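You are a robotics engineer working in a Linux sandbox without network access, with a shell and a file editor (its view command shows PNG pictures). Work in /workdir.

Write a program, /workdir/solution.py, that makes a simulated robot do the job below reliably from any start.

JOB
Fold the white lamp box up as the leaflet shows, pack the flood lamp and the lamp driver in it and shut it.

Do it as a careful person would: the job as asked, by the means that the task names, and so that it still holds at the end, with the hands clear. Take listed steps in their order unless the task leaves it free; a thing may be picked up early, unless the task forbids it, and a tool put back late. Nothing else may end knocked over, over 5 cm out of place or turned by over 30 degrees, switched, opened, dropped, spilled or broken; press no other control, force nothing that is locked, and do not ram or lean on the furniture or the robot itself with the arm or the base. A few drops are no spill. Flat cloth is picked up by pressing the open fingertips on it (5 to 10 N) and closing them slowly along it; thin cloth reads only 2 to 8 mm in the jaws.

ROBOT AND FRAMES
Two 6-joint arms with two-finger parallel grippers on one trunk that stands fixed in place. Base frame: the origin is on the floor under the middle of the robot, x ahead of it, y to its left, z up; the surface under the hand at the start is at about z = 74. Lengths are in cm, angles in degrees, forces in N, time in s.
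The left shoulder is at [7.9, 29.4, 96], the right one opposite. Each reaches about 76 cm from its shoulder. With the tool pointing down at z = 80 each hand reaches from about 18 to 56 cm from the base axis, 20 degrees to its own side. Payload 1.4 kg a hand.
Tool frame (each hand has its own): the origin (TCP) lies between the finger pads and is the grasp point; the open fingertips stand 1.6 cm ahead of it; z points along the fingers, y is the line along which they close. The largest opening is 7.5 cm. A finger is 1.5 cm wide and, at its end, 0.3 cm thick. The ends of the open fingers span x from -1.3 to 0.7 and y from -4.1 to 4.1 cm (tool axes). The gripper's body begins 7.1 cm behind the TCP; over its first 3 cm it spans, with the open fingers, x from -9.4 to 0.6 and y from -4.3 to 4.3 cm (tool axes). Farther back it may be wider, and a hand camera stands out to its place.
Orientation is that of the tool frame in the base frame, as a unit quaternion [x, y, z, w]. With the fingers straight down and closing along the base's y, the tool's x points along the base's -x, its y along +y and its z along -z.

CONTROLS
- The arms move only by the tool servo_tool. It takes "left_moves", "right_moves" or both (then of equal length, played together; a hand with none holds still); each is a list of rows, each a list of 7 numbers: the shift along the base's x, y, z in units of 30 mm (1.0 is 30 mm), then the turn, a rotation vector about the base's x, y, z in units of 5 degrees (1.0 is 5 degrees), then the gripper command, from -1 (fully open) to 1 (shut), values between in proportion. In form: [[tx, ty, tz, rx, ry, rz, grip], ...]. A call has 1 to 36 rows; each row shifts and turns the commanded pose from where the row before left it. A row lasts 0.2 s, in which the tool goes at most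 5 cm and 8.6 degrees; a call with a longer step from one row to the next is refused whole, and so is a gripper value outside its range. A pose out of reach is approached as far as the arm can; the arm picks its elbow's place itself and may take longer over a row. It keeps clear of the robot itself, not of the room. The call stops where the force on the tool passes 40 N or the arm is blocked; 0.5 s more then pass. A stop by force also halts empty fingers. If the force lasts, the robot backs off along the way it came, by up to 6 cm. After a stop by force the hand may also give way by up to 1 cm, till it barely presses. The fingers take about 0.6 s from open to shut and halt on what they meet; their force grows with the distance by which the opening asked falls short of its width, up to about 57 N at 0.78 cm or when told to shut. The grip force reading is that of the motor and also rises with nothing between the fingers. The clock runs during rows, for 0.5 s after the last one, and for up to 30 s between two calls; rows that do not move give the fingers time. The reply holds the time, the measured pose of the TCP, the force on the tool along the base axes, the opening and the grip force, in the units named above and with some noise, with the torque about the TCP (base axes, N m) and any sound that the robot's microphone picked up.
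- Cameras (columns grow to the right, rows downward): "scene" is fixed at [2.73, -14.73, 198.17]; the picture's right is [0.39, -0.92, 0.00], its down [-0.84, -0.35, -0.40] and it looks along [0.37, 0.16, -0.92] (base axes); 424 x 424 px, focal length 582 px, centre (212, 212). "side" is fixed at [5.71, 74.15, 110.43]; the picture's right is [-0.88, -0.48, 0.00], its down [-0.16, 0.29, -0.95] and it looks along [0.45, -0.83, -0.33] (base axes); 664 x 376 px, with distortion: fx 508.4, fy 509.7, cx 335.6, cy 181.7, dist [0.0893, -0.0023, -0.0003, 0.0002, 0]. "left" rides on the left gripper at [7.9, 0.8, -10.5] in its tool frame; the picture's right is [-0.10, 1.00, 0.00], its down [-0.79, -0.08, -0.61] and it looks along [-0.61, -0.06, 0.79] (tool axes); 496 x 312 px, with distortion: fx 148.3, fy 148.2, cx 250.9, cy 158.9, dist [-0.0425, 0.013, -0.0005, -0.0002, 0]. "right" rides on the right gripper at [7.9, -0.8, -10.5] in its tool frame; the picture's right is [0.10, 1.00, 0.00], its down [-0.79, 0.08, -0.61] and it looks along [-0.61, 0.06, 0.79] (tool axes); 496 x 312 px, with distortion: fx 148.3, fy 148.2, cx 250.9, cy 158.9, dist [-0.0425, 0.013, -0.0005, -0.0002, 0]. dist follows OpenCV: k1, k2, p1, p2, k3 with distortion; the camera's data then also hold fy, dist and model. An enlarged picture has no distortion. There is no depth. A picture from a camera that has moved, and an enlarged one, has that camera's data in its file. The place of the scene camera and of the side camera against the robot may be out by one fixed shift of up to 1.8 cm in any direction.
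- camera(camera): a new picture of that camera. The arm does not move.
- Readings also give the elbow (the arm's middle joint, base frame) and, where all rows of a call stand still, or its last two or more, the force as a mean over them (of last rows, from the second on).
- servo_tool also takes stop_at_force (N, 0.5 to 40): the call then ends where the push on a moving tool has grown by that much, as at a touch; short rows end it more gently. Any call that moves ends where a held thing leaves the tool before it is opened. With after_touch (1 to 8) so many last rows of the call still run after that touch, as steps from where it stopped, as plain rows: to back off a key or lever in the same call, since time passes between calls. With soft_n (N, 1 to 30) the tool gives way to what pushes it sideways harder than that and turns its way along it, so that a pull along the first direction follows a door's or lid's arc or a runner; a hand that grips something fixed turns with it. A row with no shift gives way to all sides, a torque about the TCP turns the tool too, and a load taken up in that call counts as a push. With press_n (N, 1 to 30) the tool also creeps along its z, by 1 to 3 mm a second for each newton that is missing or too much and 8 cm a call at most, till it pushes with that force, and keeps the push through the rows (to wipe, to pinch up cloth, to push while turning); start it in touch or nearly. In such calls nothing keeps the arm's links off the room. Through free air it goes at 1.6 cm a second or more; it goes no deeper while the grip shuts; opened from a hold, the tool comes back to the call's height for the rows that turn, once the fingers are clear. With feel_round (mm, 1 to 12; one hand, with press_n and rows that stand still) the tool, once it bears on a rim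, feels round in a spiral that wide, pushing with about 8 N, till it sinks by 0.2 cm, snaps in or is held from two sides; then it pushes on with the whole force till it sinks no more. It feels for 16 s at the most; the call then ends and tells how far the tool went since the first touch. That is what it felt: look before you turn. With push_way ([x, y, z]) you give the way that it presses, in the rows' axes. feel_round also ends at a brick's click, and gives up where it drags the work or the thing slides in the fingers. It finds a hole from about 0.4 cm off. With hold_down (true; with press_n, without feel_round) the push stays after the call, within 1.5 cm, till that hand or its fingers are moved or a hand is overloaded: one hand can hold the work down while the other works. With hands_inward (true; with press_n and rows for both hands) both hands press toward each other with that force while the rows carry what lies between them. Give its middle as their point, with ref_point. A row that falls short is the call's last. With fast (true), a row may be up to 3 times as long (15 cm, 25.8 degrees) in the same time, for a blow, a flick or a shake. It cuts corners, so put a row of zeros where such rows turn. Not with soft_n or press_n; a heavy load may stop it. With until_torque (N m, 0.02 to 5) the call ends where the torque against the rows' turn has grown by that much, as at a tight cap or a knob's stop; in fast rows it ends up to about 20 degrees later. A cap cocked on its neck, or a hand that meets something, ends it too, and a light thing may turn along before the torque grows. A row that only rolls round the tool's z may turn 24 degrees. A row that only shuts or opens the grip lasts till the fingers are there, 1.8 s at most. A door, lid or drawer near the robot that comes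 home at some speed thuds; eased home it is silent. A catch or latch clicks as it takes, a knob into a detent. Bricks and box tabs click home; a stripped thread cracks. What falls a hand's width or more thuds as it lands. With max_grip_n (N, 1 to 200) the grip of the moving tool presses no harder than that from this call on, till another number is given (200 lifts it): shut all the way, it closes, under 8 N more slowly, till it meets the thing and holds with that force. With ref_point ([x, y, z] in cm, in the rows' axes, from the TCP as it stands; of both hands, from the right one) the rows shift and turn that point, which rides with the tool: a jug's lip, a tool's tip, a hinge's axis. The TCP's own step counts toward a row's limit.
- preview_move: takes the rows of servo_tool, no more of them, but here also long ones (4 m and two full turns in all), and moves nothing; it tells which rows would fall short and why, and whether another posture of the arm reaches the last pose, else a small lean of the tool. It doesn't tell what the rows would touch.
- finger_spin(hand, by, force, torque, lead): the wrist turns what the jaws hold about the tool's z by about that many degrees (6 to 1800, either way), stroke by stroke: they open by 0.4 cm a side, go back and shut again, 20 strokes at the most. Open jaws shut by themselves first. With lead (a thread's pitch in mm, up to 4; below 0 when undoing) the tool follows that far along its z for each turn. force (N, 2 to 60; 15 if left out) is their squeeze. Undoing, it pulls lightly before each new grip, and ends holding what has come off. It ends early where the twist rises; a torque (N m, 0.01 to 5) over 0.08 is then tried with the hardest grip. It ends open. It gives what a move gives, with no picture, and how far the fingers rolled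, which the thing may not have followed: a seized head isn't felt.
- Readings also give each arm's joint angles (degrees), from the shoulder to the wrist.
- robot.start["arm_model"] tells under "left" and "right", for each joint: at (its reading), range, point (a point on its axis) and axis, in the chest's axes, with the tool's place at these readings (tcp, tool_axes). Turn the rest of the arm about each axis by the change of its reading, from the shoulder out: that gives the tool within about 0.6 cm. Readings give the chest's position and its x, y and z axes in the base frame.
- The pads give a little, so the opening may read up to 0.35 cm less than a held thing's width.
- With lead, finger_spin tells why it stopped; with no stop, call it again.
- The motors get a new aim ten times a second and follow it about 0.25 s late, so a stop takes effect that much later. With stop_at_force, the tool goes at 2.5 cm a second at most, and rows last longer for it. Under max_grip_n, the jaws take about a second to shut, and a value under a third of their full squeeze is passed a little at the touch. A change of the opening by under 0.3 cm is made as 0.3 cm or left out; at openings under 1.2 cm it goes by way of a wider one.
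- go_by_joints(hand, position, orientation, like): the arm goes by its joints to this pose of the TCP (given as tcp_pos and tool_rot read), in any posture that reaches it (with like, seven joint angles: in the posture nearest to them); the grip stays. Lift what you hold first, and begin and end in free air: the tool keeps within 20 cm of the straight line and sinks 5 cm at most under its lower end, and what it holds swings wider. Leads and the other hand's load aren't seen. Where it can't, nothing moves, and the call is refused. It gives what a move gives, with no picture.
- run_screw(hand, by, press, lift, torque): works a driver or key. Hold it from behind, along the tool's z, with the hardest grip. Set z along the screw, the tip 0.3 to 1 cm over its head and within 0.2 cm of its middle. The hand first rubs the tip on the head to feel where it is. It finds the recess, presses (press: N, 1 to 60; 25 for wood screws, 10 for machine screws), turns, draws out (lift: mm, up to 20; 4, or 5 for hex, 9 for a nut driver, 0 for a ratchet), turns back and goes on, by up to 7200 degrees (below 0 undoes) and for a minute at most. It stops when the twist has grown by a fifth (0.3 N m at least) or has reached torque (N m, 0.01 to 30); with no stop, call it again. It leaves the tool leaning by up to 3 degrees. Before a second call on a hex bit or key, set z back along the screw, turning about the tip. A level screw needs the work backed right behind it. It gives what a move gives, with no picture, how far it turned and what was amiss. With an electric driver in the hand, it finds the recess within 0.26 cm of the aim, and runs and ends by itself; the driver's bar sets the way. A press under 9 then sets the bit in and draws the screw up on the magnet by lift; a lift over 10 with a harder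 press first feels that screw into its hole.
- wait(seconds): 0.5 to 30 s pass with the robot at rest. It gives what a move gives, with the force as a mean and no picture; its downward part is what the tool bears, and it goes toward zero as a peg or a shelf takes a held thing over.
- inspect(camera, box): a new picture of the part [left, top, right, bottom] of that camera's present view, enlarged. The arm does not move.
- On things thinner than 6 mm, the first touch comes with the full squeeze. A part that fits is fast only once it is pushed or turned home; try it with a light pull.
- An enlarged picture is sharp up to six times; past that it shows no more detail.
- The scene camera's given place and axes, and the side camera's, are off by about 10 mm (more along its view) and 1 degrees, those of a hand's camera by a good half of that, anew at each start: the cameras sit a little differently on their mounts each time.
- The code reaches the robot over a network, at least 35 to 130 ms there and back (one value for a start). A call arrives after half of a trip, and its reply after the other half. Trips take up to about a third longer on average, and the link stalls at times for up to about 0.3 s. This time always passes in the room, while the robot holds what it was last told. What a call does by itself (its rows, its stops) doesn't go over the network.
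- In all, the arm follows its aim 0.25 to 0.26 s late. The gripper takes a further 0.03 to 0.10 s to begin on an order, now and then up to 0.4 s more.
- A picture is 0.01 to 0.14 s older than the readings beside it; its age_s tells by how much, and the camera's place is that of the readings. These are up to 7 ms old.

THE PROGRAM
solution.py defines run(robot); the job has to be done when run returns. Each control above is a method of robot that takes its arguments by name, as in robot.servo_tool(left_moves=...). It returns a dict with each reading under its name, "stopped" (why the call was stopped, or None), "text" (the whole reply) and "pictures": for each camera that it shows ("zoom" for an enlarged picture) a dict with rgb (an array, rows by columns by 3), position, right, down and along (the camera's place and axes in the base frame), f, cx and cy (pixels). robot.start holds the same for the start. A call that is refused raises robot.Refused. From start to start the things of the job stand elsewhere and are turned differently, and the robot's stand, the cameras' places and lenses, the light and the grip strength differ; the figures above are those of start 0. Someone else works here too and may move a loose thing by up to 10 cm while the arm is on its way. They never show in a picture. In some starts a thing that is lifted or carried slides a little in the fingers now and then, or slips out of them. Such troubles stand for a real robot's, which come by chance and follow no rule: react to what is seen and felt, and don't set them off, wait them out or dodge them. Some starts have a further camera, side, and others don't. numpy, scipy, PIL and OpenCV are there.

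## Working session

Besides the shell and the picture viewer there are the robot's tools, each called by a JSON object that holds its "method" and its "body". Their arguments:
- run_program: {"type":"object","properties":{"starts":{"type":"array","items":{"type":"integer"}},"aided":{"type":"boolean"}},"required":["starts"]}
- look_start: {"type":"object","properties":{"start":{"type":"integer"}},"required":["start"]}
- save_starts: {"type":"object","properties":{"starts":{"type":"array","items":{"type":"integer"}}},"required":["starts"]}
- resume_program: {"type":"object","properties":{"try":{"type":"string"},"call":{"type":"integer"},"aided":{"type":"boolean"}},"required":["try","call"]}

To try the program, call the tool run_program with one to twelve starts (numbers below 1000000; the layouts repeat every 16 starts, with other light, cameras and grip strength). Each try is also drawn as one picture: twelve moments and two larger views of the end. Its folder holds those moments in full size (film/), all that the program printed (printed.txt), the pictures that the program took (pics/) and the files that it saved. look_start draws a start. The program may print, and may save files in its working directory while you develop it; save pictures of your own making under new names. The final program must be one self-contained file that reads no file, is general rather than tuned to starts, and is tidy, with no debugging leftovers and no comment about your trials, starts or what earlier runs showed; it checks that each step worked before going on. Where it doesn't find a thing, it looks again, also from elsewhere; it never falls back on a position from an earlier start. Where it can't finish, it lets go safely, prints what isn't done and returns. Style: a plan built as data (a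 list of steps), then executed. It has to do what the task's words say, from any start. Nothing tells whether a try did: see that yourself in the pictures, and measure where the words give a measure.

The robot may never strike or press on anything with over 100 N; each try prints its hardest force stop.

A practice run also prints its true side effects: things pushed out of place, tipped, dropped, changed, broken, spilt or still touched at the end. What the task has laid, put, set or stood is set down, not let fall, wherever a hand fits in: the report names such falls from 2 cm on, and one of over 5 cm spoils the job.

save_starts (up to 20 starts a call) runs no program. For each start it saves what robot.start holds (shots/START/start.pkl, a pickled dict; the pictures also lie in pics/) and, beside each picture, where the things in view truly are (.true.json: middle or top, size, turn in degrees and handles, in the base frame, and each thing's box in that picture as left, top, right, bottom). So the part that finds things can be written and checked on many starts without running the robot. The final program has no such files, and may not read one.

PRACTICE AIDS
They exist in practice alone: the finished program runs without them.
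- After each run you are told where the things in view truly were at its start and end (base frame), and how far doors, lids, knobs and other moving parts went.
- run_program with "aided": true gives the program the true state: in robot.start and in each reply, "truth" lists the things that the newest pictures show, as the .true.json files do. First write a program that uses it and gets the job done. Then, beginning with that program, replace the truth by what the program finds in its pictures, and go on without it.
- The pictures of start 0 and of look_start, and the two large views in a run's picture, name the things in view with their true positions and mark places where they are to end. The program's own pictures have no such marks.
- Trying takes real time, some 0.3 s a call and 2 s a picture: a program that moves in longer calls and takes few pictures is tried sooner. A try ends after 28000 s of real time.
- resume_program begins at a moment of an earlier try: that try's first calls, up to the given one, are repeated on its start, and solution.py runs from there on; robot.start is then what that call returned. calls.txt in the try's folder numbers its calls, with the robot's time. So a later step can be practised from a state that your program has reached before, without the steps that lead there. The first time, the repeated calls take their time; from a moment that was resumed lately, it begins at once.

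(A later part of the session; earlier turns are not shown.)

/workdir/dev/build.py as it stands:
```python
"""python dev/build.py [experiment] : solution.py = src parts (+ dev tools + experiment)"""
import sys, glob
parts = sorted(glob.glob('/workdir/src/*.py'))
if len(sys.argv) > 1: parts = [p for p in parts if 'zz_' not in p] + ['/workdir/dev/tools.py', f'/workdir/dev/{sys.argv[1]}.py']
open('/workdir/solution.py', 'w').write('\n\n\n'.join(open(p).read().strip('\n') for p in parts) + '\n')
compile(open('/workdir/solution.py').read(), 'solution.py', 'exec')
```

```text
truly, parts that move: white lamp box left wall top turns from 90 (shut) to 0 (open) degrees: -0 at the start, -0.6 to 100.3 on the way, 89.5 at the end; white lamp box left outer wall turns from 90 (shut) to 0 (open) degrees: -0 at the start, -0 to 90.4 on the way, 89.6 at the end; white lamp box left back ear turns from 90 (shut) to 0 (open) degrees: 0 at the start, -27.5 to 160.3 on the way, 89.5 at the end; white lamp box left inner wall turns from 90 (shut) to 0 (open) degrees: -0 at the start, -0 to 110.3 on the way, 89.8 at the end; white lamp box left lid wing turns from 90 (shut) to 0 (open) degrees: 0 at the start, -0.1 to 159.4 on the way, 89.1 at the end; white lamp box left front ear turns from 90 (shut) to 0 (open) degrees: -0 at the start, -26.8 to 172 on the way, 89.5 at the end; white lamp box back wall turns from 90 (shut) to 0 (open) degrees: -0 at the start, -0 to 152.9 on the way, 91.2 at the end; white lamp box lid turns from 90 (shut) to 0 (open) degrees: -0 at the start, -3.2 to 91.2 on the way, 91.2 at the end
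The box is folded up, packed and shut.

start 211: the program ran to its end; ended at 592 s after 301 calls; force stops 0; side effects: none; picture: runs/059_start211/film.png
truly, at the start (base frame, cm): white lamp box middle [31.5, 3.3, 74.1], turned -66.0 degrees; flood lamp middle [40.8, 31.6, 75.2], turned 168.0 degrees; white lamp box inside top [31.8, 3.5, 74.2], turned -66.0 degrees; lamp driver middle [44.3, -39.6, 74.9], turned -80.0 degrees; white lamp box left back ear middle [34.4, 16.3, 74.1], turned to 0.0 degrees (shut 90.0, open 0.0); white lamp box right front ear middle [28.5, -9.6, 74.1], turned to -0.0 degrees (shut 90.0, open 0.0); white lamp box right outer wall middle [36.3, -7.3, 74.1], turned to -0.0 degrees (shut 90.0, open 0.0); white lamp box right wall top middle [37.6, -10.4, 74.1], turned to -0.0 degrees (shut 90.0, open 0.0); white lamp box left lid wing middle [42.2, 19.2, 74.1], turned to 0.0 degrees (shut 90.0, open 0.0); white lamp box right inner wall middle [39.0, -13.3, 74.1], turned to -0.0 degrees (shut 90.0, open 0.0); white lamp box left outer wall middle [26.7, 14.0, 74.1], turned to -0.0 degrees (shut 90.0, open 0.0); white lamp box left wall top middle [25.3, 17.0, 74.1], turned to -0.0 degrees (shut 90.0, open 0.0); white lamp box left inner wall middle [23.9, 20.0, 74.1], turned to -0.0 degrees (shut 90.0, open 0.0); white lamp box front wall middle [24.0, 0.0, 74.1], turned to 0.0 degrees (shut 90.0, open 0.0); white lamp box back wall middle [38.9, 6.7, 74.1], turned to -0.0 degrees (shut 90.0, open 0.0); white lamp box right back ear middle [43.1, -3.0, 74.1], turned to 0.0 degrees (shut 90.0, open 0.0)
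truly, at the end (base frame, cm): white lamp box middle [38.4, 0.6, 74.1], turned -88.0 degrees; flood lamp middle [38.1, 3.0, 75.4], turned -180.0 degrees; white lamp box inside top [38.8, 0.6, 74.2], turned -88.0 degrees; lamp driver middle [38.3, -3.6, 75.1], turned 3.0 degrees; white lamp box left wall top middle [38.1, 9.0, 80.3], turned to 90.8 degrees (shut 90.0, open 0.0); white lamp box right wall top middle [38.7, -7.8, 80.3], turned to 91.2 degrees (shut 90.0, open 0.0); white lamp box right front ear middle [35.8, -7.9, 77.1], turned to 89.5 degrees (shut 90.0, open 0.0); white lamp box left outer wall middle [38.1, 9.2, 77.2], turned to 89.6 degrees (shut 90.0, open 0.0); white lamp box left lid wing middle [38.2, 8.4, 77.8], turned to 89.1 degrees (shut 90.0, open 0.0); white lamp box left inner wall middle [38.1, 8.7, 77.3], turned to 88.5 degrees (shut 90.0, open 0.0); white lamp box right outer wall middle [38.7, -8.0, 77.2], turned to 89.6 degrees (shut 90.0, open 0.0); white lamp box right lid wing middle [38.7, -7.2, 77.8], turned to 89.1 degrees (shut 90.0, open 0.0); white lamp box right inner wall middle [38.7, -7.5, 77.3], turned to 88.1 degrees (shut 90.0, open 0.0); white lamp box left back ear middle [40.9, 9.0, 77.0], turned to 89.5 degrees (shut 90.0, open 0.0); white lamp box right back ear middle [41.5, -7.7, 77.0], turned to 89.5 degrees (shut 90.0, open 0.0); white lamp box lid middle [38.4, 0.6, 80.1], turned to 91.3 degrees (shut 90.0, open 0.0)
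truly, parts that move: white lamp box left back ear turns from 90 (shut) to 0 (open) degrees: 0 at the start, -31.5 to 167.5 on the way, 89.5 at the end; white lamp box right front ear turns from 90 (shut) to 0 (open) degrees: -0 at the start, -20.9 to 163.3 on the way, 89.5 at the end; white lamp box right outer wall turns from 90 (shut) to 0 (open) degrees: -0 at the start, -0.1 to 90.4 on the way, 89.6 at the end; white lamp box right wall top turns from 90 (shut) to 0 (open) degrees: -0 at the start, -0 to 97.6 on the way, 91.2 at the end; white lamp box left lid wing turns from 90 (shut) to 0 (open) degrees: 0 at the start, 0 to 160.7 on the way, 89.1 at the end; white lamp box right inner wall turns from 90 (shut) to 0 (open) degrees: -0 at the start, -0.1 to 106.3 on the way, 88.1 at the end; white lamp box left outer wall turns from 90 (shut) to 0 (open) degrees: -0 at the start, -0 to 90.5 on the way, 89.6 at the end; white lamp box left wall top turns from 90 (shut) to 0 (open) degrees: -0 at the start, -0.3 to 101.2 on the way, 90.8 at the end
The box is folded up, packed and shut.
```

```bash
cd /workdir; ls runs/059_start204 runs/059_start204/film; ls runs/059_start204/pics | wc -l; sed -n '1,12p;150,156p' runs/059_start204/calls.txt | cut -c1-300; cat dev/tools.py | head -120
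```

```text
runs/059_start204:
calls.txt
film
film.png
pics
printed.txt
solution.py

runs/059_start204/film:
00_0s.png
01_23s.png
02_53s.png
03_76s.png
04_103s.png
05_134s.png
06_186s.png
07_234s.png
08_295s.png
09_370s.png
10_508s.png
11_604s.png
168
1 1.2 s servo_tool
2 1.2 s camera
3 1.3 s camera
4 3.6 s servo_tool
5 3.6 s camera
6 3.8 s camera
7 5.5 s servo_tool
8 5.6 s camera
9 5.7 s camera
10 7.7 s servo_tool
11 7.7 s camera
12 7.8 s camera
150 279.8 s camera
151 284.9 s servo_tool
152 287.1 s servo_tool
153 289.7 s servo_tool
154 289.8 s camera
155 289.9 s camera
156 294.9 s servo_tool
import os, pickle, re, time
np.set_printoptions(precision=1, suppress=True, linewidth=220)
START = int(re.findall(r'start(\d+)', os.getcwd())[-1]) if 'start' in os.getcwd() else 0
def short(n): return ''.join(w[0] for w in n.split()) if ' ' in n else n
TRUE = {'front wall': 'front', 'back wall': 'back', 'lid': 'lid', 'tuck flap': 'tuck'}
for _n in NAME.values(): TRUE.update({f'{_n} {a}': f'{_n} {b}' for a, b in (('front ear',) * 2, ('back ear',) * 2, ('lid wing', 'wing'), ('outer wall', 'outer'), ('wall top', 'top'), ('inner wall', 'inner'))})
class Spy:
    """passes calls on, keeps the truth and a log"""
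    def __init__(s, robot):
        s.r, s.start, s.Refused, s.T, s.log, s.n = robot, robot.start, robot.Refused, {}, open('log.txt', 'w'), 0; s.note(robot.start); s.clock = 0
    def note(s, r):
        t = r.get('truth') or []
        for x in (t['things'] if isinstance(t, dict) else t): s.T[x['name']] = x
        s.clock = r.get('clock', getattr(s, 'clock', 0))
    def __getattr__(s, name):
        def call(**k):
            r = getattr(s.r, name)(**k); s.note(r); s.n += 1
            odd = [l for l in r['text'].split('\n') if l and not l.startswith(('left_', 'right_', 'chest', 'clock', 'stops so far', 'truth')) and 'joints allow' not in l]
            if name in ('servo_tool', 'wait') and (odd or r['stopped']): s.say('  TEXT', (' | '.join(odd) or r['stopped'])[:230])
            return r
        return call
    def say(s, *a): print(f'{s.n}:{s.clock:.0f}s', *a, file=s.log, flush=True)
    def box(s):
        b = s.T.get('white lamp box'); return b and Frame(*b['centre'][:2], wrap(b['yaw'] + 90))
    def angles(s): return {v: s.T['white lamp box ' + k]['now'] for k, v in TRUE.items() if 'white lamp box ' + k in s.T}
    def state(s):
        b = s.box(); return '' if not b else f"box {b.x:.1f} {b.y:.1f} {b.yaw:.0f} t{s.T['white lamp box']['tilt']} " + ' '.join(f'{short(k)}={v:.0f}' for k, v in s.angles().items() if abs(v) > .9)
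def tab(robot, name='right'):
    a = robot.angles(); o, t, i = (a[f'{name} {k}'] for k in ('outer', 'top', 'inner')); d = lambda a: vec(cos(a), sin(a))
    p = vec(8.584, .1) + 6.183 * d(o) + .492 * d(o + t) + 6.237 * d(o + t + i); robot.say(f'   tab {p[0]:.2f} {p[1]:.2f}', o, t, i)
def fr(f): return 'None' if f is None else f'({f.x:.1f},{f.y:.1f},{f.yaw:.1f})'
def watch(job):
    """log every move"""
    move = job.arms.move
    def logged(ways, **k):
        ok = move(ways, **k); F = job.box or BASE
        with open('joints.pkl', 'ab') as f:
            for s in ways: a = job.arms[s]; pickle.dump((job.robot.n, s, a.wanted, a.lead, a.joints, a.aim.push, a.force, ok, a.gap), f)
        job.robot.say(' ', *[f"{NAME[s][0]}{F.from_base(job.arms[s].pose().tip)}e{job.arms[s].pose().tip - job.arms[s].aim.tip}F{job.arms[s].force.round().astype(int)}" for s in ways], job.robot.state()); return ok
    job.arms.move = logged
def keep(view, tag, job):
    d = {k: v for k, v in vars(view).items() if k in ('place', 'axes', 'focal', 'centre', 'lens', 'side', 'joints')}
    pickle.dump(dict(view=d, rgb=view.rgb.astype(np.uint8), clear=view.clear.astype(np.uint8), truth=dict(job.robot.T), box=job.box and (job.box.x, job.box.y, job.box.yaw), angles=dict(getattr(job, 'angles', {})), step=getattr(job.robot, 'step', 0) if 'step' in vars(job.robot) else -1, arms={s: (a.joints, a.errors, a.gap) for s, a in job.arms.items()}, gauge=(job.gauge.x, job.gauge.y, job.gauge.yaw) if hasattr(job, 'gauge') else None), open(f'v_{job.robot.n:03d}_{tag}.pkl', 'wb'))
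def prepare(robot):
    robot = Spy(robot); job = Job(robot); watch(job); job.survey(); say = robot.say
    say('blank', fr(job.box), 'true', fr(robot.box()), 'edge', job.table.edge, len(job.eyes.sightings), {short(n): (fr(i.frame), robot.T.get(n, {}).get('centre')) for n, i in job.items.items()})
    goal = job.blank_goal(); say('goal', fr(goal)); job.park(goal); say('parked', [robot.T.get(n, {}).get('centre') for n in SIZE])
    job.place_blank(goal); say('blank', fr(job.box), 'true', fr(robot.box()), len(job.eyes.sightings)); checkpoint(job, 'placed'); return robot, job

class _P(pickle.Pickler):
    def persistent_id(s, o):
        if isinstance(o, Spy): return 'robot'
        if isinstance(o, type) and globals().get(o.__name__) is o and o.__module__ == __name__: return o.__name__
        if isinstance(o, View) or type(o).__name__ == 'function' and o.__name__ == 'logged': return 'none'
def checkpoint(job, tag=''):
    with open(f'cp_{job.robot.n}.pkl', 'wb') as f:
        reading, job.arms.reading = job.arms.reading, None; _P(f).dump((job, job.robot.n, job.robot.T)); job.arms.reading = reading
    job.robot.say('CP', tag, job.robot.state())
def restore(robot, path):
    robot = Spy(robot)
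    class U(pickle.Unpickler):
        def persistent_load(s, k): return robot if k == 'robot' else None if k == 'none' else globals()[k]
    job, robot.n, T = U(open('/workdir/runs/' + path + '.pkl', 'rb')).load(); robot.T = {**T, **robot.T}; vars(job.arms).pop('move', None); watch(job); return robot, job
PICS = False
def true_see(job, *a, **k):
    """stands in for the tracker"""
    r = job.robot
    job.box, job.angles = r.box() or job.box, {**getattr(job, 'angles', {}), **r.angles()}
    if PICS:
        for side in NAME: keep(job.eyes.look(side), NAME[side], job)
    r.say('SEE', r.state())
Job.true_see = true_see
def snap(job, tag='', cam='scene', size=130):
    v = View(job.robot.start['pictures'][cam] if cam in job.robot.start['pictures'] else job.robot.camera(camera=cam)['pictures'][cam]); c = v.project(job.box.to_base([0, 0, 4])); h, w = v.light.shape
    x, y = int(np.clip(c[0] - size, 0, w - 2 * size)), int(np.clip(c[1] - size * .75, 0, h - size * 1.5))
    n = job.robot.n; im = job.robot.r.inspect(camera=cam, box=[x, y, x + 2 * size, y + int(size * 1.5)])['pictures']['zoom']['rgb']; job.robot.n += 1
    cv2.imwrite(f's_{n:03d}_{tag}.png', np.asarray(im)[..., ::-1])
class slow:
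    """with slow(job): every pose is a call of its own"""
    def __init__(s, job, cam=None, size=130): s.job, s.cam, s.size = job, cam, size
    def __enter__(s):
        s.move = move = s.job.arms.move
        def each(ways, **k):
            for n in range(max(map(len, ways.values()))):
                ok = move({side: [w[min(n, len(w) - 1)]] for side, w in ways.items()}, **k)
                if s.cam: snap(s.job, '', s.cam, s.size)
            return ok
        s.job.arms.move = each
    def __exit__(s, *a): s.job.arms.move = s.move
```

View /workdir/runs/059_start204/film.png

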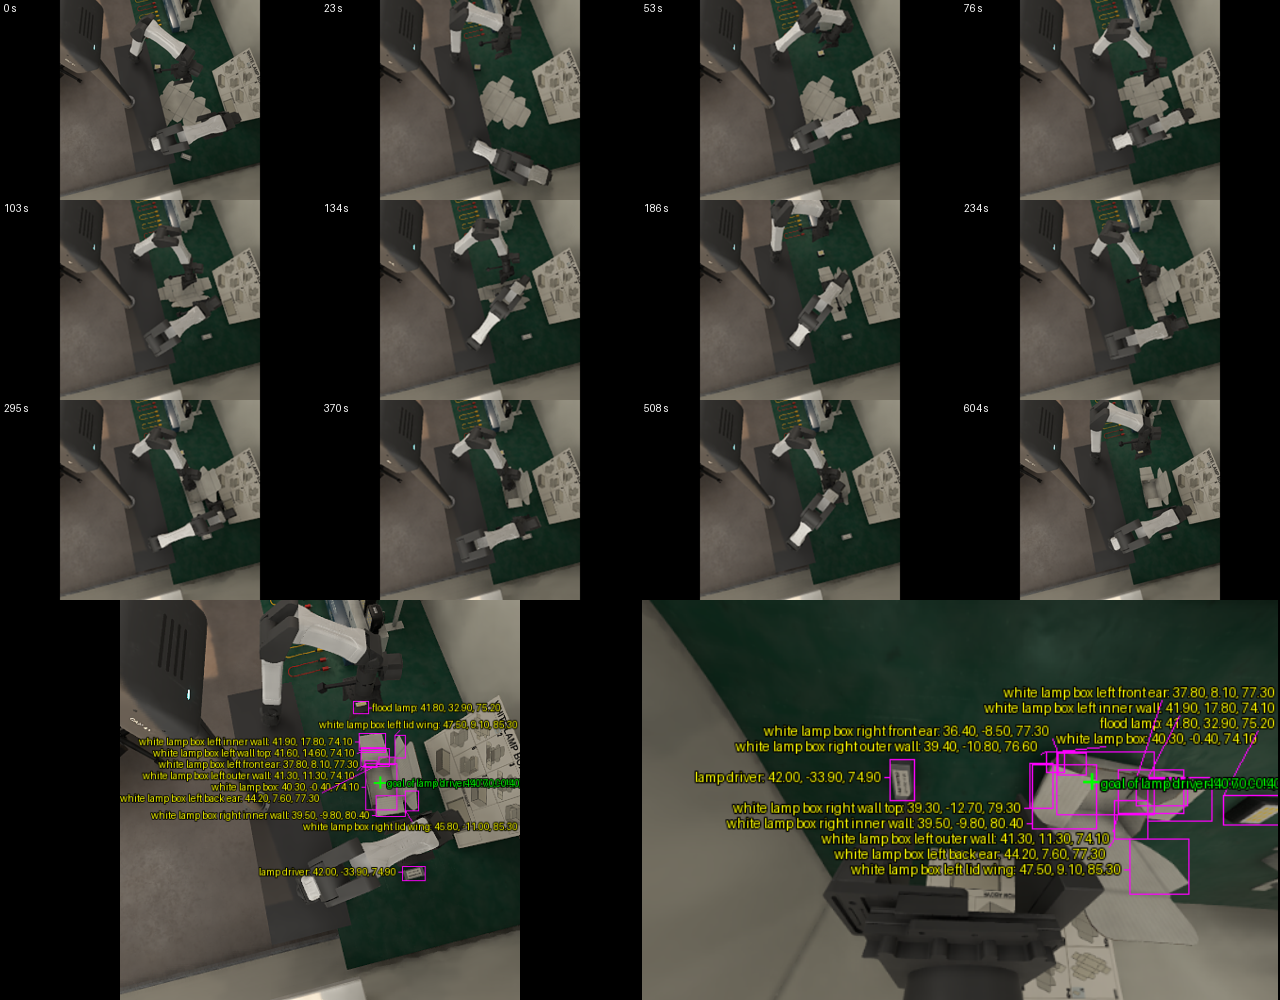

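```bash
cd /workdir; python dev/build.py e32
```

```text
(no output)
```

{"method": "run_program", "body": {"starts": [202,204,205,300,301,298], "aided": true}}

```text
start 202: the program ran to its end; ended at 655 s after 322 calls; force stops 0; side effects: none; picture: runs/060_start202/film.png
truly, at the start (base frame, cm): white lamp box middle [24.9, -7.2, 74.1], turned -111.0 degrees; flood lamp middle [37.7, 33.8, 75.2], turned 85.0 degrees; white lamp box inside top [25.3, -7.3, 74.2], turned -111.0 degrees; lamp driver middle [44.5, -26.8, 74.9], turned 81.0 degrees; white lamp box lid middle [40.1, -13.1, 74.1], turned to -0.0 degrees (shut 90.0, open 0.0); white lamp box right lid wing middle [36.5, -22.5, 74.1], turned to 0.0 degrees (shut 90.0, open 0.0); white lamp box back wall middle [32.5, -10.2, 74.1], turned to -0.0 degrees (shut 90.0, open 0.0); white lamp box right back ear middle [28.5, -20.0, 74.1], turned to 0.0 degrees (shut 90.0, open 0.0); white lamp box tuck flap middle [47.3, -15.9, 74.1], turned to -0.0 degrees (shut 90.0, open 0.0); white lamp box left lid wing middle [43.8, -3.7, 74.1], turned to 0.0 degrees (shut 90.0, open 0.0); white lamp box left inner wall middle [31.5, 9.9, 74.1], turned to -0.0 degrees (shut 90.0, open 0.0); white lamp box right outer wall middle [20.6, -18.1, 74.1], turned to -0.0 degrees (shut 90.0, open 0.0); white lamp box left back ear middle [36.2, -0.2, 74.1], turned to 0.0 degrees (shut 90.0, open 0.0); white lamp box left wall top middle [30.3, 6.8, 74.1], turned to -0.0 degrees (shut 90.0, open 0.0); white lamp box right wall top middle [19.4, -21.2, 74.1], turned to -0.0 degrees (shut 90.0, open 0.0); white lamp box left outer wall middle [29.1, 3.7, 74.1], turned to -0.0 degrees (shut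 90.0, open 0.0)
truly, at the end (base frame, cm): white lamp box middle [40.1, -0.6, 74.1], turned -88.0 degrees; flood lamp middle [40.1, 1.8, 75.4], turned 91.0 degrees; white lamp box inside top [40.5, -0.6, 74.2], turned -88.0 degrees; lamp driver middle [40.0, -4.3, 75.1], turned 2.0 degrees; white lamp box right wall top middle [40.4, -9.0, 80.3], turned to 93.7 degrees (shut 90.0, open 0.0); white lamp box left wall top middle [39.9, 7.7, 80.3], turned to 92.9 degrees (shut 90.0, open 0.0); white lamp box right outer wall middle [40.4, -9.2, 77.2], turned to 89.6 degrees (shut 90.0, open 0.0); white lamp box right lid wing middle [40.4, -8.4, 77.8], turned to 89.6 degrees (shut 90.0, open 0.0); white lamp box right inner wall middle [40.4, -8.7, 77.2], turned to 85.6 degrees (shut 90.0, open 0.0); white lamp box left front ear middle [37.0, 7.6, 77.1], turned to 89.5 degrees (shut 90.0, open 0.0); white lamp box left outer wall middle [39.8, 8.0, 77.2], turned to 89.6 degrees (shut 90.0, open 0.0); white lamp box left lid wing middle [39.9, 7.1, 77.8], turned to 89.1 degrees (shut 90.0, open 0.0); white lamp box right back ear middle [43.2, -8.9, 77.0], turned to 89.5 degrees (shut 90.0, open 0.0); white lamp box left inner wall middle [39.9, 7.4, 77.3], turned to 86.4 degrees (shut 90.0, open 0.0); white lamp box left back ear middle [42.7, 7.8, 77.0], turned to 89.5 degrees (shut 90.0, open 0.0); white lamp box lid middle [40.1, -0.6, 80.1], turned to 91.2 degrees (shut 90.0, open 0.0)
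truly, parts that move: white lamp box lid turns from 90 (shut) to 0 (open) degrees: -0 at the start, -3 to 91.2 on the way, 91.2 at the end; white lamp box right lid wing turns from 90 (shut) to 0 (open) degrees: 0 at the start, -0.7 to 163.6 on the way, 89.6 at the end; white lamp box back wall turns from 90 (shut) to 0 (open) degrees: -0 at the start, -0.3 to 152.9 on the way, 91.2 at the end; white lamp box right back ear turns from 90 (shut) to 0 (open) degrees: 0 at the start, -27.6 to 151.5 on the way, 89.5 at the end; white lamp box tuck flap turns from 90 (shut) to 0 (open) degrees: -0 at the start, -1.4 to 122 on the way, 88.4 at the end; white lamp box left lid wing turns from 90 (shut) to 0 (open) degrees: 0 at the start, 0 to 162.7 on the way, 89.1 at the end; white lamp box left inner wall turns from 90 (shut) to 0 (open) degrees: -0 at the start, -0.1 to 106 on the way, 86.4 at the end; white lamp box right outer wall turns from 90 (shut) to 0 (open) degrees: -0 at the start, -0.1 to 90.8 on the way, 89.6 at the end

start 204: the program ran to its end; ended at 573 s after 285 calls; force stops 1, the hardest at 40 N; side effects: none; picture: runs/060_start204/film.png
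truly, at the start (base frame, cm): white lamp box middle [27.2, -3.7, 74.1], turned -135.0 degrees; flood lamp middle [20.9, 25.4, 75.2], turned -16.0 degrees; white lamp box inside top [27.5, -4.0, 74.2], turned -135.0 degrees; lamp driver middle [24.5, -43.1, 74.9], turned 148.0 degrees; white lamp box left front ear middle [28.9, 9.5, 74.1], turned to -0.0 degrees (shut 90.0, open 0.0); white lamp box right lid wing middle [31.8, -22.3, 74.1], turned to 0.0 degrees (shut 90.0, open 0.0); white lamp box front wall middle [21.4, 2.0, 74.1], turned to 0.0 degrees (shut 90.0, open 0.0); white lamp box left outer wall middle [35.4, 4.6, 74.1], turned to -0.0 degrees (shut 90.0, open 0.0); white lamp box left wall top middle [37.8, 7.0, 74.1], turned to -0.0 degrees (shut 90.0, open 0.0); white lamp box tuck flap middle [44.3, -20.6, 74.1], turned to -0.0 degrees (shut 90.0, open 0.0); white lamp box right back ear middle [25.5, -16.9, 74.1], turned to 0.0 degrees (shut 90.0, open 0.0); white lamp box lid middle [38.8, -15.1, 74.1], turned to -0.0 degrees (shut 90.0, open 0.0); white lamp box left inner wall middle [40.1, 9.3, 74.1], turned to -0.0 degrees (shut 90.0, open 0.0); white lamp box left back ear middle [40.4, -1.8, 74.1], turned to 0.0 degrees (shut 90.0, open 0.0); white lamp box back wall middle [33.1, -9.5, 74.1], turned to -0.0 degrees (shut 90.0, open 0.0); white lamp box right front ear middle [14.1, -5.6, 74.1], turned to -0.0 degrees (shut 90.0, open 0.0)
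truly, at the end (base frame, cm): white lamp box middle [40.6, -0.8, 74.1], turned -95.0 degrees; flood lamp middle [41.9, 33.0, 75.2], turned 2.0 degrees; white lamp box inside top [41.0, -0.8, 74.2], turned -95.0 degrees; lamp driver middle [41.9, -33.7, 74.9], turned -179.0 degrees; white lamp box right wall top middle [39.5, -13.1, 79.2], turned to 44.0 degrees (shut 90.0, open 0.0); white lamp box right inner wall middle [39.7, -10.2, 80.4], turned to 66.6 degrees (shut 90.0, open 0.0); white lamp box right lid wing middle [45.9, -11.3, 85.3], turned to -0.3 degrees (shut 90.0, open 0.0); white lamp box right outer wall middle [39.7, -11.2, 76.6], turned to 52.0 degrees (shut 90.0, open 0.0); white lamp box right front ear middle [36.7, -8.8, 77.2], turned to 88.8 degrees (shut 90.0, open 0.0); white lamp box left inner wall middle [42.2, 17.4, 74.1], turned to -0.0 degrees (shut 90.0, open 0.0); white lamp box left lid wing middle [47.6, 8.7, 85.3], turned to 0.4 degrees (shut 90.0, open 0.0); white lamp box left wall top middle [41.9, 14.2, 74.1], turned to -0.0 degrees (shut 90.0, open 0.0); white lamp box right back ear middle [43.0, -9.5, 77.2], turned to 85.4 degrees (shut 90.0, open 0.0); white lamp box left front ear middle [38.2, 7.6, 77.2], turned to 94.8 degrees (shut 90.0, open 0.0); white lamp box left outer wall middle [41.6, 10.9, 74.1], turned to 0.0 degrees (shut 90.0, open 0.0); white lamp box left back ear middle [44.5, 7.2, 77.2], turned to 91.5 degrees (shut 90.0, open 0.0)
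truly, parts that move: white lamp box left front ear turns from 90 (shut) to 0 (open) degrees: -0 at the start, -19.8 to 169.4 on the way, 94.8 at the end; white lamp box right lid wing turns from 90 (shut) to 0 (open) degrees: 0 at the start, -0.4 to 0.1 on the way, -0.3 at the end; white lamp box front wall turns from 90 (shut) to 0 (open) degrees: 0 at the start, 0 to 149.7 on the way, 84.7 at the end; white lamp box left outer wall turns from 90 (shut) to 0 (open) degrees: -0 at the start, -0 to 0.3 on the way, 0 at the end; white lamp box left wall top turns from 90 (shut) to 0 (open) degrees: -0 at the start, -0 to -0 on the way, -0 at the end; white lamp box tuck flap turns from 90 (shut) to 0 (open) degrees: -0 at the start, -0 to 75.3 on the way, 3.6 at the end; white lamp box right back ear turns from 90 (shut) to 0 (open) degrees: 0 at the start, -27.1 to 152.4 on the way, 85.4 at the end; white lamp box lid turns from 90 (shut) to 0 (open) degrees: -0 at the start, -2.2 to 2.4 on the way, -0.4 at the end

start 205: the program ran to its end; ended at 603 s after 314 calls; force stops 1, the hardest at 40 N; side effects: none; picture: runs/060_start205/film.png
truly, at the start (base frame, cm): white lamp box middle [43.1, -17.1, 74.1], turned -166.0 degrees; flood lamp middle [36.1, 21.7, 75.2], turned 57.0 degrees; white lamp box inside top [43.2, -17.5, 74.2], turned -166.0 degrees; lamp driver middle [56.2, -45.1, 74.9], turned -107.0 degrees; white lamp box right outer wall middle [31.8, -19.9, 74.1], turned to -0.0 degrees (shut 90.0, open 0.0); white lamp box right wall top middle [28.6, -20.7, 74.1], turned to -0.0 degrees (shut 90.0, open 0.0); white lamp box right back ear middle [34.8, -27.4, 74.1], turned to 0.0 degrees (shut 90.0, open 0.0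); white lamp box right inner wall middle [25.4, -21.5, 74.1], turned to -0.0 degrees (shut 90.0, open 0.0); white lamp box right front ear middle [30.9, -11.8, 74.1], turned to -0.0 degrees (shut 90.0, open 0.0); white lamp box right lid wing middle [37.3, -35.4, 74.1], turned to 0.0 degrees (shut 90.0, open 0.0); white lamp box back wall middle [45.1, -25.1, 74.1], turned to -0.0 degrees (shut 90.0, open 0.0); white lamp box front wall middle [41.2, -9.2, 74.1], turned to 0.0 degrees (shut 90.0, open 0.0); white lamp box lid middle [47.1, -32.9, 74.1], turned to -0.0 degrees (shut 90.0, open 0.0); white lamp box left front ear middle [51.5, -6.8, 74.1], turned to -0.0 degrees (shut 90.0, open 0.0); white lamp box tuck flap middle [48.9, -40.4, 74.1], turned to -0.0 degrees (shut 90.0, open 0.0); white lamp box left back ear middle [55.3, -22.3, 74.1], turned to 0.0 degrees (shut 90.0, open 0.0)
truly, at the end (base frame, cm): white lamp box middle [40.4, -1.6, 74.1], turned -90.0 degrees; flood lamp middle [39.5, 0.5, 75.4], turned 89.0 degrees; white lamp box inside top [40.8, -1.6, 74.2], turned -90.0 degrees; lamp driver middle [40.1, -5.1, 75.1], turned -173.0 degrees; white lamp box right wall top middle [40.4, -10.0, 80.3], turned to 90.7 degrees (shut 90.0, open 0.0); white lamp box right front ear middle [37.5, -10.0, 77.1], turned to 89.5 degrees (shut 90.0, open 0.0); white lamp box right outer wall middle [40.4, -10.2, 77.2], turned to 89.6 degrees (shut 90.0, open 0.0); white lamp box left wall top middle [40.4, 6.7, 80.3], turned to 87.1 degrees (shut 90.0, open 0.0); white lamp box right lid wing middle [40.4, -9.4, 77.8], turned to 89.1 degrees (shut 90.0, open 0.0); white lamp box right inner wall middle [40.4, -9.7, 77.3], turned to 88.7 degrees (shut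 90.0, open 0.0); white lamp box left front ear middle [37.5, 6.7, 77.1], turned to 89.5 degrees (shut 90.0, open 0.0); white lamp box right back ear middle [43.2, -10.0, 77.0], turned to 89.5 degrees (shut 90.0, open 0.0); white lamp box left outer wall middle [40.4, 7.0, 77.2], turned to 89.6 degrees (shut 90.0, open 0.0); white lamp box left lid wing middle [40.4, 6.2, 77.8], turned to 89.1 degrees (shut 90.0, open 0.0); white lamp box left inner wall middle [40.4, 6.5, 77.3], turned to 92.3 degrees (shut 90.0, open 0.0); white lamp box left back ear middle [43.2, 6.7, 77.0], turned to 89.5 degrees (shut 90.0, open 0.0)
truly, parts that move: white lamp box right outer wall turns from 90 (shut) to 0 (open) degrees: -0 at the start, -0.1 to 90.5 on the way, 89.6 at the end; white lamp box right wall top turns from 90 (shut) to 0 (open) degrees: -0 at the start, -0 to 92.3 on the way, 90.7 at the end; white lamp box right back ear turns from 90 (shut) to 0 (open) degrees: 0 at the start, -28.9 to 152.9 on the way, 89.5 at the end; white lamp box right inner wall turns from 90 (shut) to 0 (open) degrees: -0 at the start, -0 to 106.6 on the way, 88.7 at the end; white lamp box right front ear turns from 90 (shut) to 0 (open) degrees: -0 at the start, -27.8 to 168.2 on the way, 89.5 at the end; white lamp box right lid wing turns from 90 (shut) to 0 (open) degrees: 0 at the start, -1 to 161.6 on the way, 89.1 at the end; white lamp box back wall turns from 90 (shut) to 0 (open) degrees: -0 at the start, -0 to 153.3 on the way, 91.2 at the end; white lamp box front wall turns from 90 (shut) to 0 (open) degrees: 0 at the start, 0 to 153.3 on the way, 89.2 at the end

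start 300: the program ran to its end; ended at 737 s after 386 calls; force stops 1, the hardest at 40 N; side effects: none; picture: runs/060_start300/film.png
truly, at the start (base frame, cm): white lamp box middle [27.2, -3.7, 74.1], turned -135.0 degrees; flood lamp middle [20.9, 25.4, 75.2], turned -16.0 degrees; white lamp box inside top [27.5, -4.0, 74.2], turned -135.0 degrees; lamp driver middle [24.5, -43.1, 74.9], turned 148.0 degrees; white lamp box left front ear middle [28.9, 9.5, 74.1], turned to -0.0 degrees (shut 90.0, open 0.0); white lamp box left outer wall middle [35.4, 4.6, 74.1], turned to -0.0 degrees (shut 90.0, open 0.0); white lamp box left wall top middle [37.8, 7.0, 74.1], turned to -0.0 degrees (shut 90.0, open 0.0); white lamp box left inner wall middle [40.1, 9.3, 74.1], turned to -0.0 degrees (shut 90.0, open 0.0); white lamp box left back ear middle [40.4, -1.8, 74.1], turned to 0.0 degrees (shut 90.0, open 0.0); white lamp box front wall middle [21.4, 2.0, 74.1], turned to 0.0 degrees (shut 90.0, open 0.0); white lamp box right lid wing middle [31.8, -22.3, 74.1], turned to 0.0 degrees (shut 90.0, open 0.0); white lamp box back wall middle [33.1, -9.5, 74.1], turned to -0.0 degrees (shut 90.0, open 0.0); white lamp box right back ear middle [25.5, -16.9, 74.1], turned to 0.0 degrees (shut 90.0, open 0.0); white lamp box lid middle [38.8, -15.1, 74.1], turned to -0.0 degrees (shut 90.0, open 0.0); white lamp box left lid wing middle [45.9, -8.0, 74.1], turned to 0.0 degrees (shut 90.0, open 0.0); white lamp box tuck flap middle [44.3, -20.6, 74.1], turned to -0.0 degrees (shut 90.0, open 0.0)
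truly, at the end (base frame, cm): white lamp box middle [33.4, 0.9, 74.1], turned -111.0 degrees; flood lamp middle [36.3, 3.1, 75.4], turned -20.0 degrees; white lamp box inside top [33.8, 0.8, 74.2], turned -111.0 degrees; lamp driver middle [32.9, -2.7, 75.1], turned 161.0 degrees; white lamp box right lid wing middle [32.2, -7.0, 84.8], turned to 89.1 degrees (shut 90.0, open 0.0); white lamp box left lid wing middle [38.1, 8.0, 84.8], turned to 74.8 degrees (shut 90.0, open 0.0); white lamp box left wall top middle [36.4, 8.7, 80.3], turned to 95.7 degrees (shut 90.0, open 0.0); white lamp box right wall top middle [30.4, -6.9, 80.3], turned to 93.0 degrees (shut 90.0, open 0.0); white lamp box left front ear middle [33.7, 9.7, 77.0], turned to 89.5 degrees (shut 90.0, open 0.0); white lamp box left outer wall middle [36.5, 8.9, 77.2], turned to 89.6 degrees (shut 90.0, open 0.0); white lamp box right back ear middle [33.0, -7.9, 77.0], turned to 89.5 degrees (shut 90.0, open 0.0); white lamp box left inner wall middle [36.3, 8.4, 77.2], turned to 83.6 degrees (shut 90.0, open 0.0); white lamp box right outer wall middle [30.3, -7.1, 77.2], turned to 89.6 degrees (shut 90.0, open 0.0); white lamp box right inner wall middle [30.5, -6.6, 77.3], turned to 86.3 degrees (shut 90.0, open 0.0); white lamp box left back ear middle [39.1, 7.7, 77.0], turned to 89.5 degrees (shut 90.0, open 0.0); white lamp box tuck flap middle [33.6, 0.8, 90.5], turned to 70.3 degrees (shut 90.0, open 0.0)
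truly, parts that move: white lamp box left front ear turns from 90 (shut) to 0 (open) degrees: -0 at the start, -22.8 to 166.5 on the way, 89.5 at the end; white lamp box left outer wall turns from 90 (shut) to 0 (open) degrees: -0 at the start, -0 to 90.5 on the way, 89.6 at the end; white lamp box left wall top turns from 90 (shut) to 0 (open) degrees: -0 at the start, -0 to 97.7 on the way, 95.7 at the end; white lamp box left inner wall turns from 90 (shut) to 0 (open) degrees: -0 at the start, -0 to 110.2 on the way, 83.6 at the end; white lamp box left back ear turns from 90 (shut) to 0 (open) degrees: 0 at the start, -29.8 to 167.6 on the way, 89.5 at the end; white lamp box front wall turns from 90 (shut) to 0 (open) degrees: 0 at the start, 0 to 150.8 on the way, 89.5 at the end; white lamp box right lid wing turns from 90 (shut) to 0 (open) degrees: 0 at the start, 0 to 163.4 on the way, 89.1 at the end; white lamp box back wall turns from 90 (shut) to 0 (open) degrees: -0 at the start, -0 to 153.5 on the way, 91.2 at the end

start 301: the program ran to its end; ended at 641 s after 331 calls; force stops 1, the hardest at 40 N; side effects: none; picture: runs/060_start301/film.png
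truly, at the start (base frame, cm): white lamp box middle [43.1, -17.1, 74.1], turned -166.0 degrees; flood lamp middle [36.1, 21.7, 75.2], turned 57.0 degrees; white lamp box inside top [43.2, -17.5, 74.2], turned -166.0 degrees; lamp driver middle [56.2, -45.1, 74.9], turned -107.0 degrees; white lamp box right front ear middle [30.9, -11.8, 74.1], turned to -0.0 degrees (shut 90.0, open 0.0); white lamp box right back ear middle [34.8, -27.4, 74.1], turned to 0.0 degrees (shut 90.0, open 0.0); white lamp box right inner wall middle [25.4, -21.5, 74.1], turned to -0.0 degrees (shut 90.0, open 0.0); white lamp box right wall top middle [28.6, -20.7, 74.1], turned to -0.0 degrees (shut 90.0, open 0.0); white lamp box right outer wall middle [31.8, -19.9, 74.1], turned to -0.0 degrees (shut 90.0, open 0.0); white lamp box front wall middle [41.2, -9.2, 74.1], turned to 0.0 degrees (shut 90.0, open 0.0); white lamp box right lid wing middle [37.3, -35.4, 74.1], turned to 0.0 degrees (shut 90.0, open 0.0); white lamp box back wall middle [45.1, -25.1, 74.1], turned to -0.0 degrees (shut 90.0, open 0.0); white lamp box lid middle [47.1, -32.9, 74.1], turned to -0.0 degrees (shut 90.0, open 0.0); white lamp box left front ear middle [51.5, -6.8, 74.1], turned to -0.0 degrees (shut 90.0, open 0.0); white lamp box tuck flap middle [48.9, -40.4, 74.1], turned to -0.0 degrees (shut 90.0, open 0.0); white lamp box left back ear middle [55.3, -22.3, 74.1], turned to 0.0 degrees (shut 90.0, open 0.0)
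truly, at the end (base frame, cm): white lamp box middle [40.6, -1.1, 74.1], turned -90.0 degrees; flood lamp middle [40.2, 1.5, 75.4], turned 87.0 degrees; white lamp box inside top [41.0, -1.1, 74.2], turned -90.0 degrees; lamp driver middle [40.3, -4.5, 75.1], turned 180.0 degrees; white lamp box right wall top middle [40.6, -9.5, 80.3], turned to 94.4 degrees (shut 90.0, open 0.0); white lamp box right front ear middle [37.7, -9.4, 77.1], turned to 89.5 degrees (shut 90.0, open 0.0); white lamp box left wall top middle [40.6, 7.3, 80.3], turned to 94.6 degrees (shut 90.0, open 0.0); white lamp box right outer wall middle [40.6, -9.7, 77.2], turned to 89.6 degrees (shut 90.0, open 0.0); white lamp box right lid wing middle [40.6, -8.9, 77.8], turned to 89.6 degrees (shut 90.0, open 0.0); white lamp box right inner wall middle [40.6, -9.2, 77.2], turned to 84.9 degrees (shut 90.0, open 0.0); white lamp box left front ear middle [37.7, 7.3, 77.1], turned to 89.5 degrees (shut 90.0, open 0.0); white lamp box left outer wall middle [40.6, 7.5, 77.2], turned to 89.6 degrees (shut 90.0, open 0.0); white lamp box left lid wing middle [40.6, 6.7, 77.8], turned to 89.4 degrees (shut 90.0, open 0.0); white lamp box right back ear middle [43.4, -9.4, 77.0], turned to 89.5 degrees (shut 90.0, open 0.0); white lamp box left inner wall middle [40.6, 7.0, 77.2], turned to 84.7 degrees (shut 90.0, open 0.0); white lamp box left back ear middle [43.4, 7.3, 77.0], turned to 89.5 degrees (shut 90.0, open 0.0)
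truly, parts that move: white lamp box right front ear turns from 90 (shut) to 0 (open) degrees: -0 at the start, -36.4 to 172 on the way, 89.5 at the end; white lamp box right back ear turns from 90 (shut) to 0 (open) degrees: 0 at the start, -27.8 to 155 on the way, 89.5 at the end; white lamp box right inner wall turns from 90 (shut) to 0 (open) degrees: -0 at the start, -0 to 107.6 on the way, 84.9 at the end; white lamp box right wall top turns from 90 (shut) to 0 (open) degrees: -0 at the start, -0.1 to 95.9 on the way, 94.4 at the end; white lamp box right outer wall turns from 90 (shut) to 0 (open) degrees: -0 at the start, -0 to 91.5 on the way, 89.6 at the end; white lamp box front wall turns from 90 (shut) to 0 (open) degrees: 0 at the start, 0 to 155.3 on the way, 89.2 at the end; white lamp box right lid wing turns from 90 (shut) to 0 (open) degrees: 0 at the start, -0.6 to 164.1 on the way, 89.6 at the end; white lamp box back wall turns from 90 (shut) to 0 (open) degrees: -0 at the start, -0 to 153.1 on the way, 91.2 at the end

start 298: the program ran to its end; ended at 659 s after 322 calls; force stops 1, the hardest at 40 N; side effects: none; picture: runs/060_start298/film.png
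truly, at the start (base frame, cm): white lamp box middle [24.9, -7.2, 74.1], turned -111.0 degrees; flood lamp middle [37.7, 33.8, 75.2], turned 85.0 degrees; white lamp box inside top [25.3, -7.3, 74.2], turned -111.0 degrees; lamp driver middle [44.5, -26.8, 74.9], turned 81.0 degrees; white lamp box left inner wall middle [31.5, 9.9, 74.1], turned to -0.0 degrees (shut 90.0, open 0.0); white lamp box left wall top middle [30.3, 6.8, 74.1], turned to -0.0 degrees (shut 90.0, open 0.0); white lamp box left outer wall middle [29.1, 3.7, 74.1], turned to -0.0 degrees (shut 90.0, open 0.0); white lamp box back wall middle [32.5, -10.2, 74.1], turned to -0.0 degrees (shut 90.0, open 0.0); white lamp box left back ear middle [36.2, -0.2, 74.1], turned to 0.0 degrees (shut 90.0, open 0.0); white lamp box left front ear middle [21.2, 5.6, 74.1], turned to -0.0 degrees (shut 90.0, open 0.0); white lamp box right back ear middle [28.5, -20.0, 74.1], turned to 0.0 degrees (shut 90.0, open 0.0); white lamp box lid middle [40.1, -13.1, 74.1], turned to -0.0 degrees (shut 90.0, open 0.0); white lamp box right lid wing middle [36.5, -22.5, 74.1], turned to 0.0 degrees (shut 90.0, open 0.0); white lamp box right outer wall middle [20.6, -18.1, 74.1], turned to -0.0 degrees (shut 90.0, open 0.0); white lamp box right wall top middle [19.4, -21.2, 74.1], turned to -0.0 degrees (shut 90.0, open 0.0); white lamp box left lid wing middle [43.8, -3.7, 74.1], turned to 0.0 degrees (shut 90.0, open 0.0)
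truly, at the end (base frame, cm): white lamp box middle [40.3, -0.5, 74.1], turned -88.0 degrees; flood lamp middle [40.2, 1.9, 75.4], turned 90.0 degrees; white lamp box inside top [40.7, -0.5, 74.2], turned -88.0 degrees; lamp driver middle [40.1, -4.0, 75.1], turned 2.0 degrees; white lamp box right wall top middle [40.6, -8.8, 80.3], turned to 88.9 degrees (shut 90.0, open 0.0); white lamp box left wall top middle [40.0, 7.9, 80.3], turned to 86.8 degrees (shut 90.0, open 0.0); white lamp box right outer wall middle [40.6, -9.1, 77.2], turned to 89.6 degrees (shut 90.0, open 0.0); white lamp box right lid wing middle [40.6, -8.2, 77.8], turned to 90.7 degrees (shut 90.0, open 0.0); white lamp box right inner wall middle [40.6, -8.6, 77.3], turned to 90.4 degrees (shut 90.0, open 0.0); white lamp box left front ear middle [37.1, 7.8, 77.1], turned to 89.5 degrees (shut 90.0, open 0.0); white lamp box left outer wall middle [40.0, 8.1, 77.2], turned to 89.6 degrees (shut 90.0, open 0.0); white lamp box left lid wing middle [40.0, 7.3, 77.8], turned to 89.1 degrees (shut 90.0, open 0.0); white lamp box right back ear middle [43.4, -8.7, 77.0], turned to 89.5 degrees (shut 90.0, open 0.0); white lamp box left inner wall middle [40.0, 7.6, 77.3], turned to 92.5 degrees (shut 90.0, open 0.0); white lamp box left back ear middle [42.8, 8.0, 77.0], turned to 89.5 degrees (shut 90.0, open 0.0); white lamp box lid middle [40.3, -0.5, 80.1], turned to 91.2 degrees (shut 90.0, open 0.0)
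truly, parts that move: white lamp box left inner wall turns from 90 (shut) to 0 (open) degrees: -0 at the start, -0.1 to 106.4 on the way, 92.5 at the end; white lamp box left wall top turns from 90 (shut) to 0 (open) degrees: -0 at the start, -0.2 to 89.4 on the way, 86.8 at the end; white lamp box left outer wall turns from 90 (shut) to 0 (open) degrees: -0 at the start, -0 to 90.4 on the way, 89.6 at the end; white lamp box back wall turns from 90 (shut) to 0 (open) degrees: -0 at the start, -0.3 to 153.5 on the way, 91.2 at the end; white lamp box left back ear turns from 90 (shut) to 0 (open) degrees: 0 at the start, -29.5 to 169.2 on the way, 89.5 at the end; white lamp box left front ear turns from 90 (shut) to 0 (open) degrees: -0 at the start, -18.8 to 162.4 on the way, 89.5 at the end; white lamp box right back ear turns from 90 (shut) to 0 (open) degrees: 0 at the start, -29.5 to 151.7 on the way, 89.5 at the end; white lamp box lid turns from 90 (shut) to 0 (open) degrees: -0 at the start, -3 to 91.2 on the way, 91.2 at the end
```

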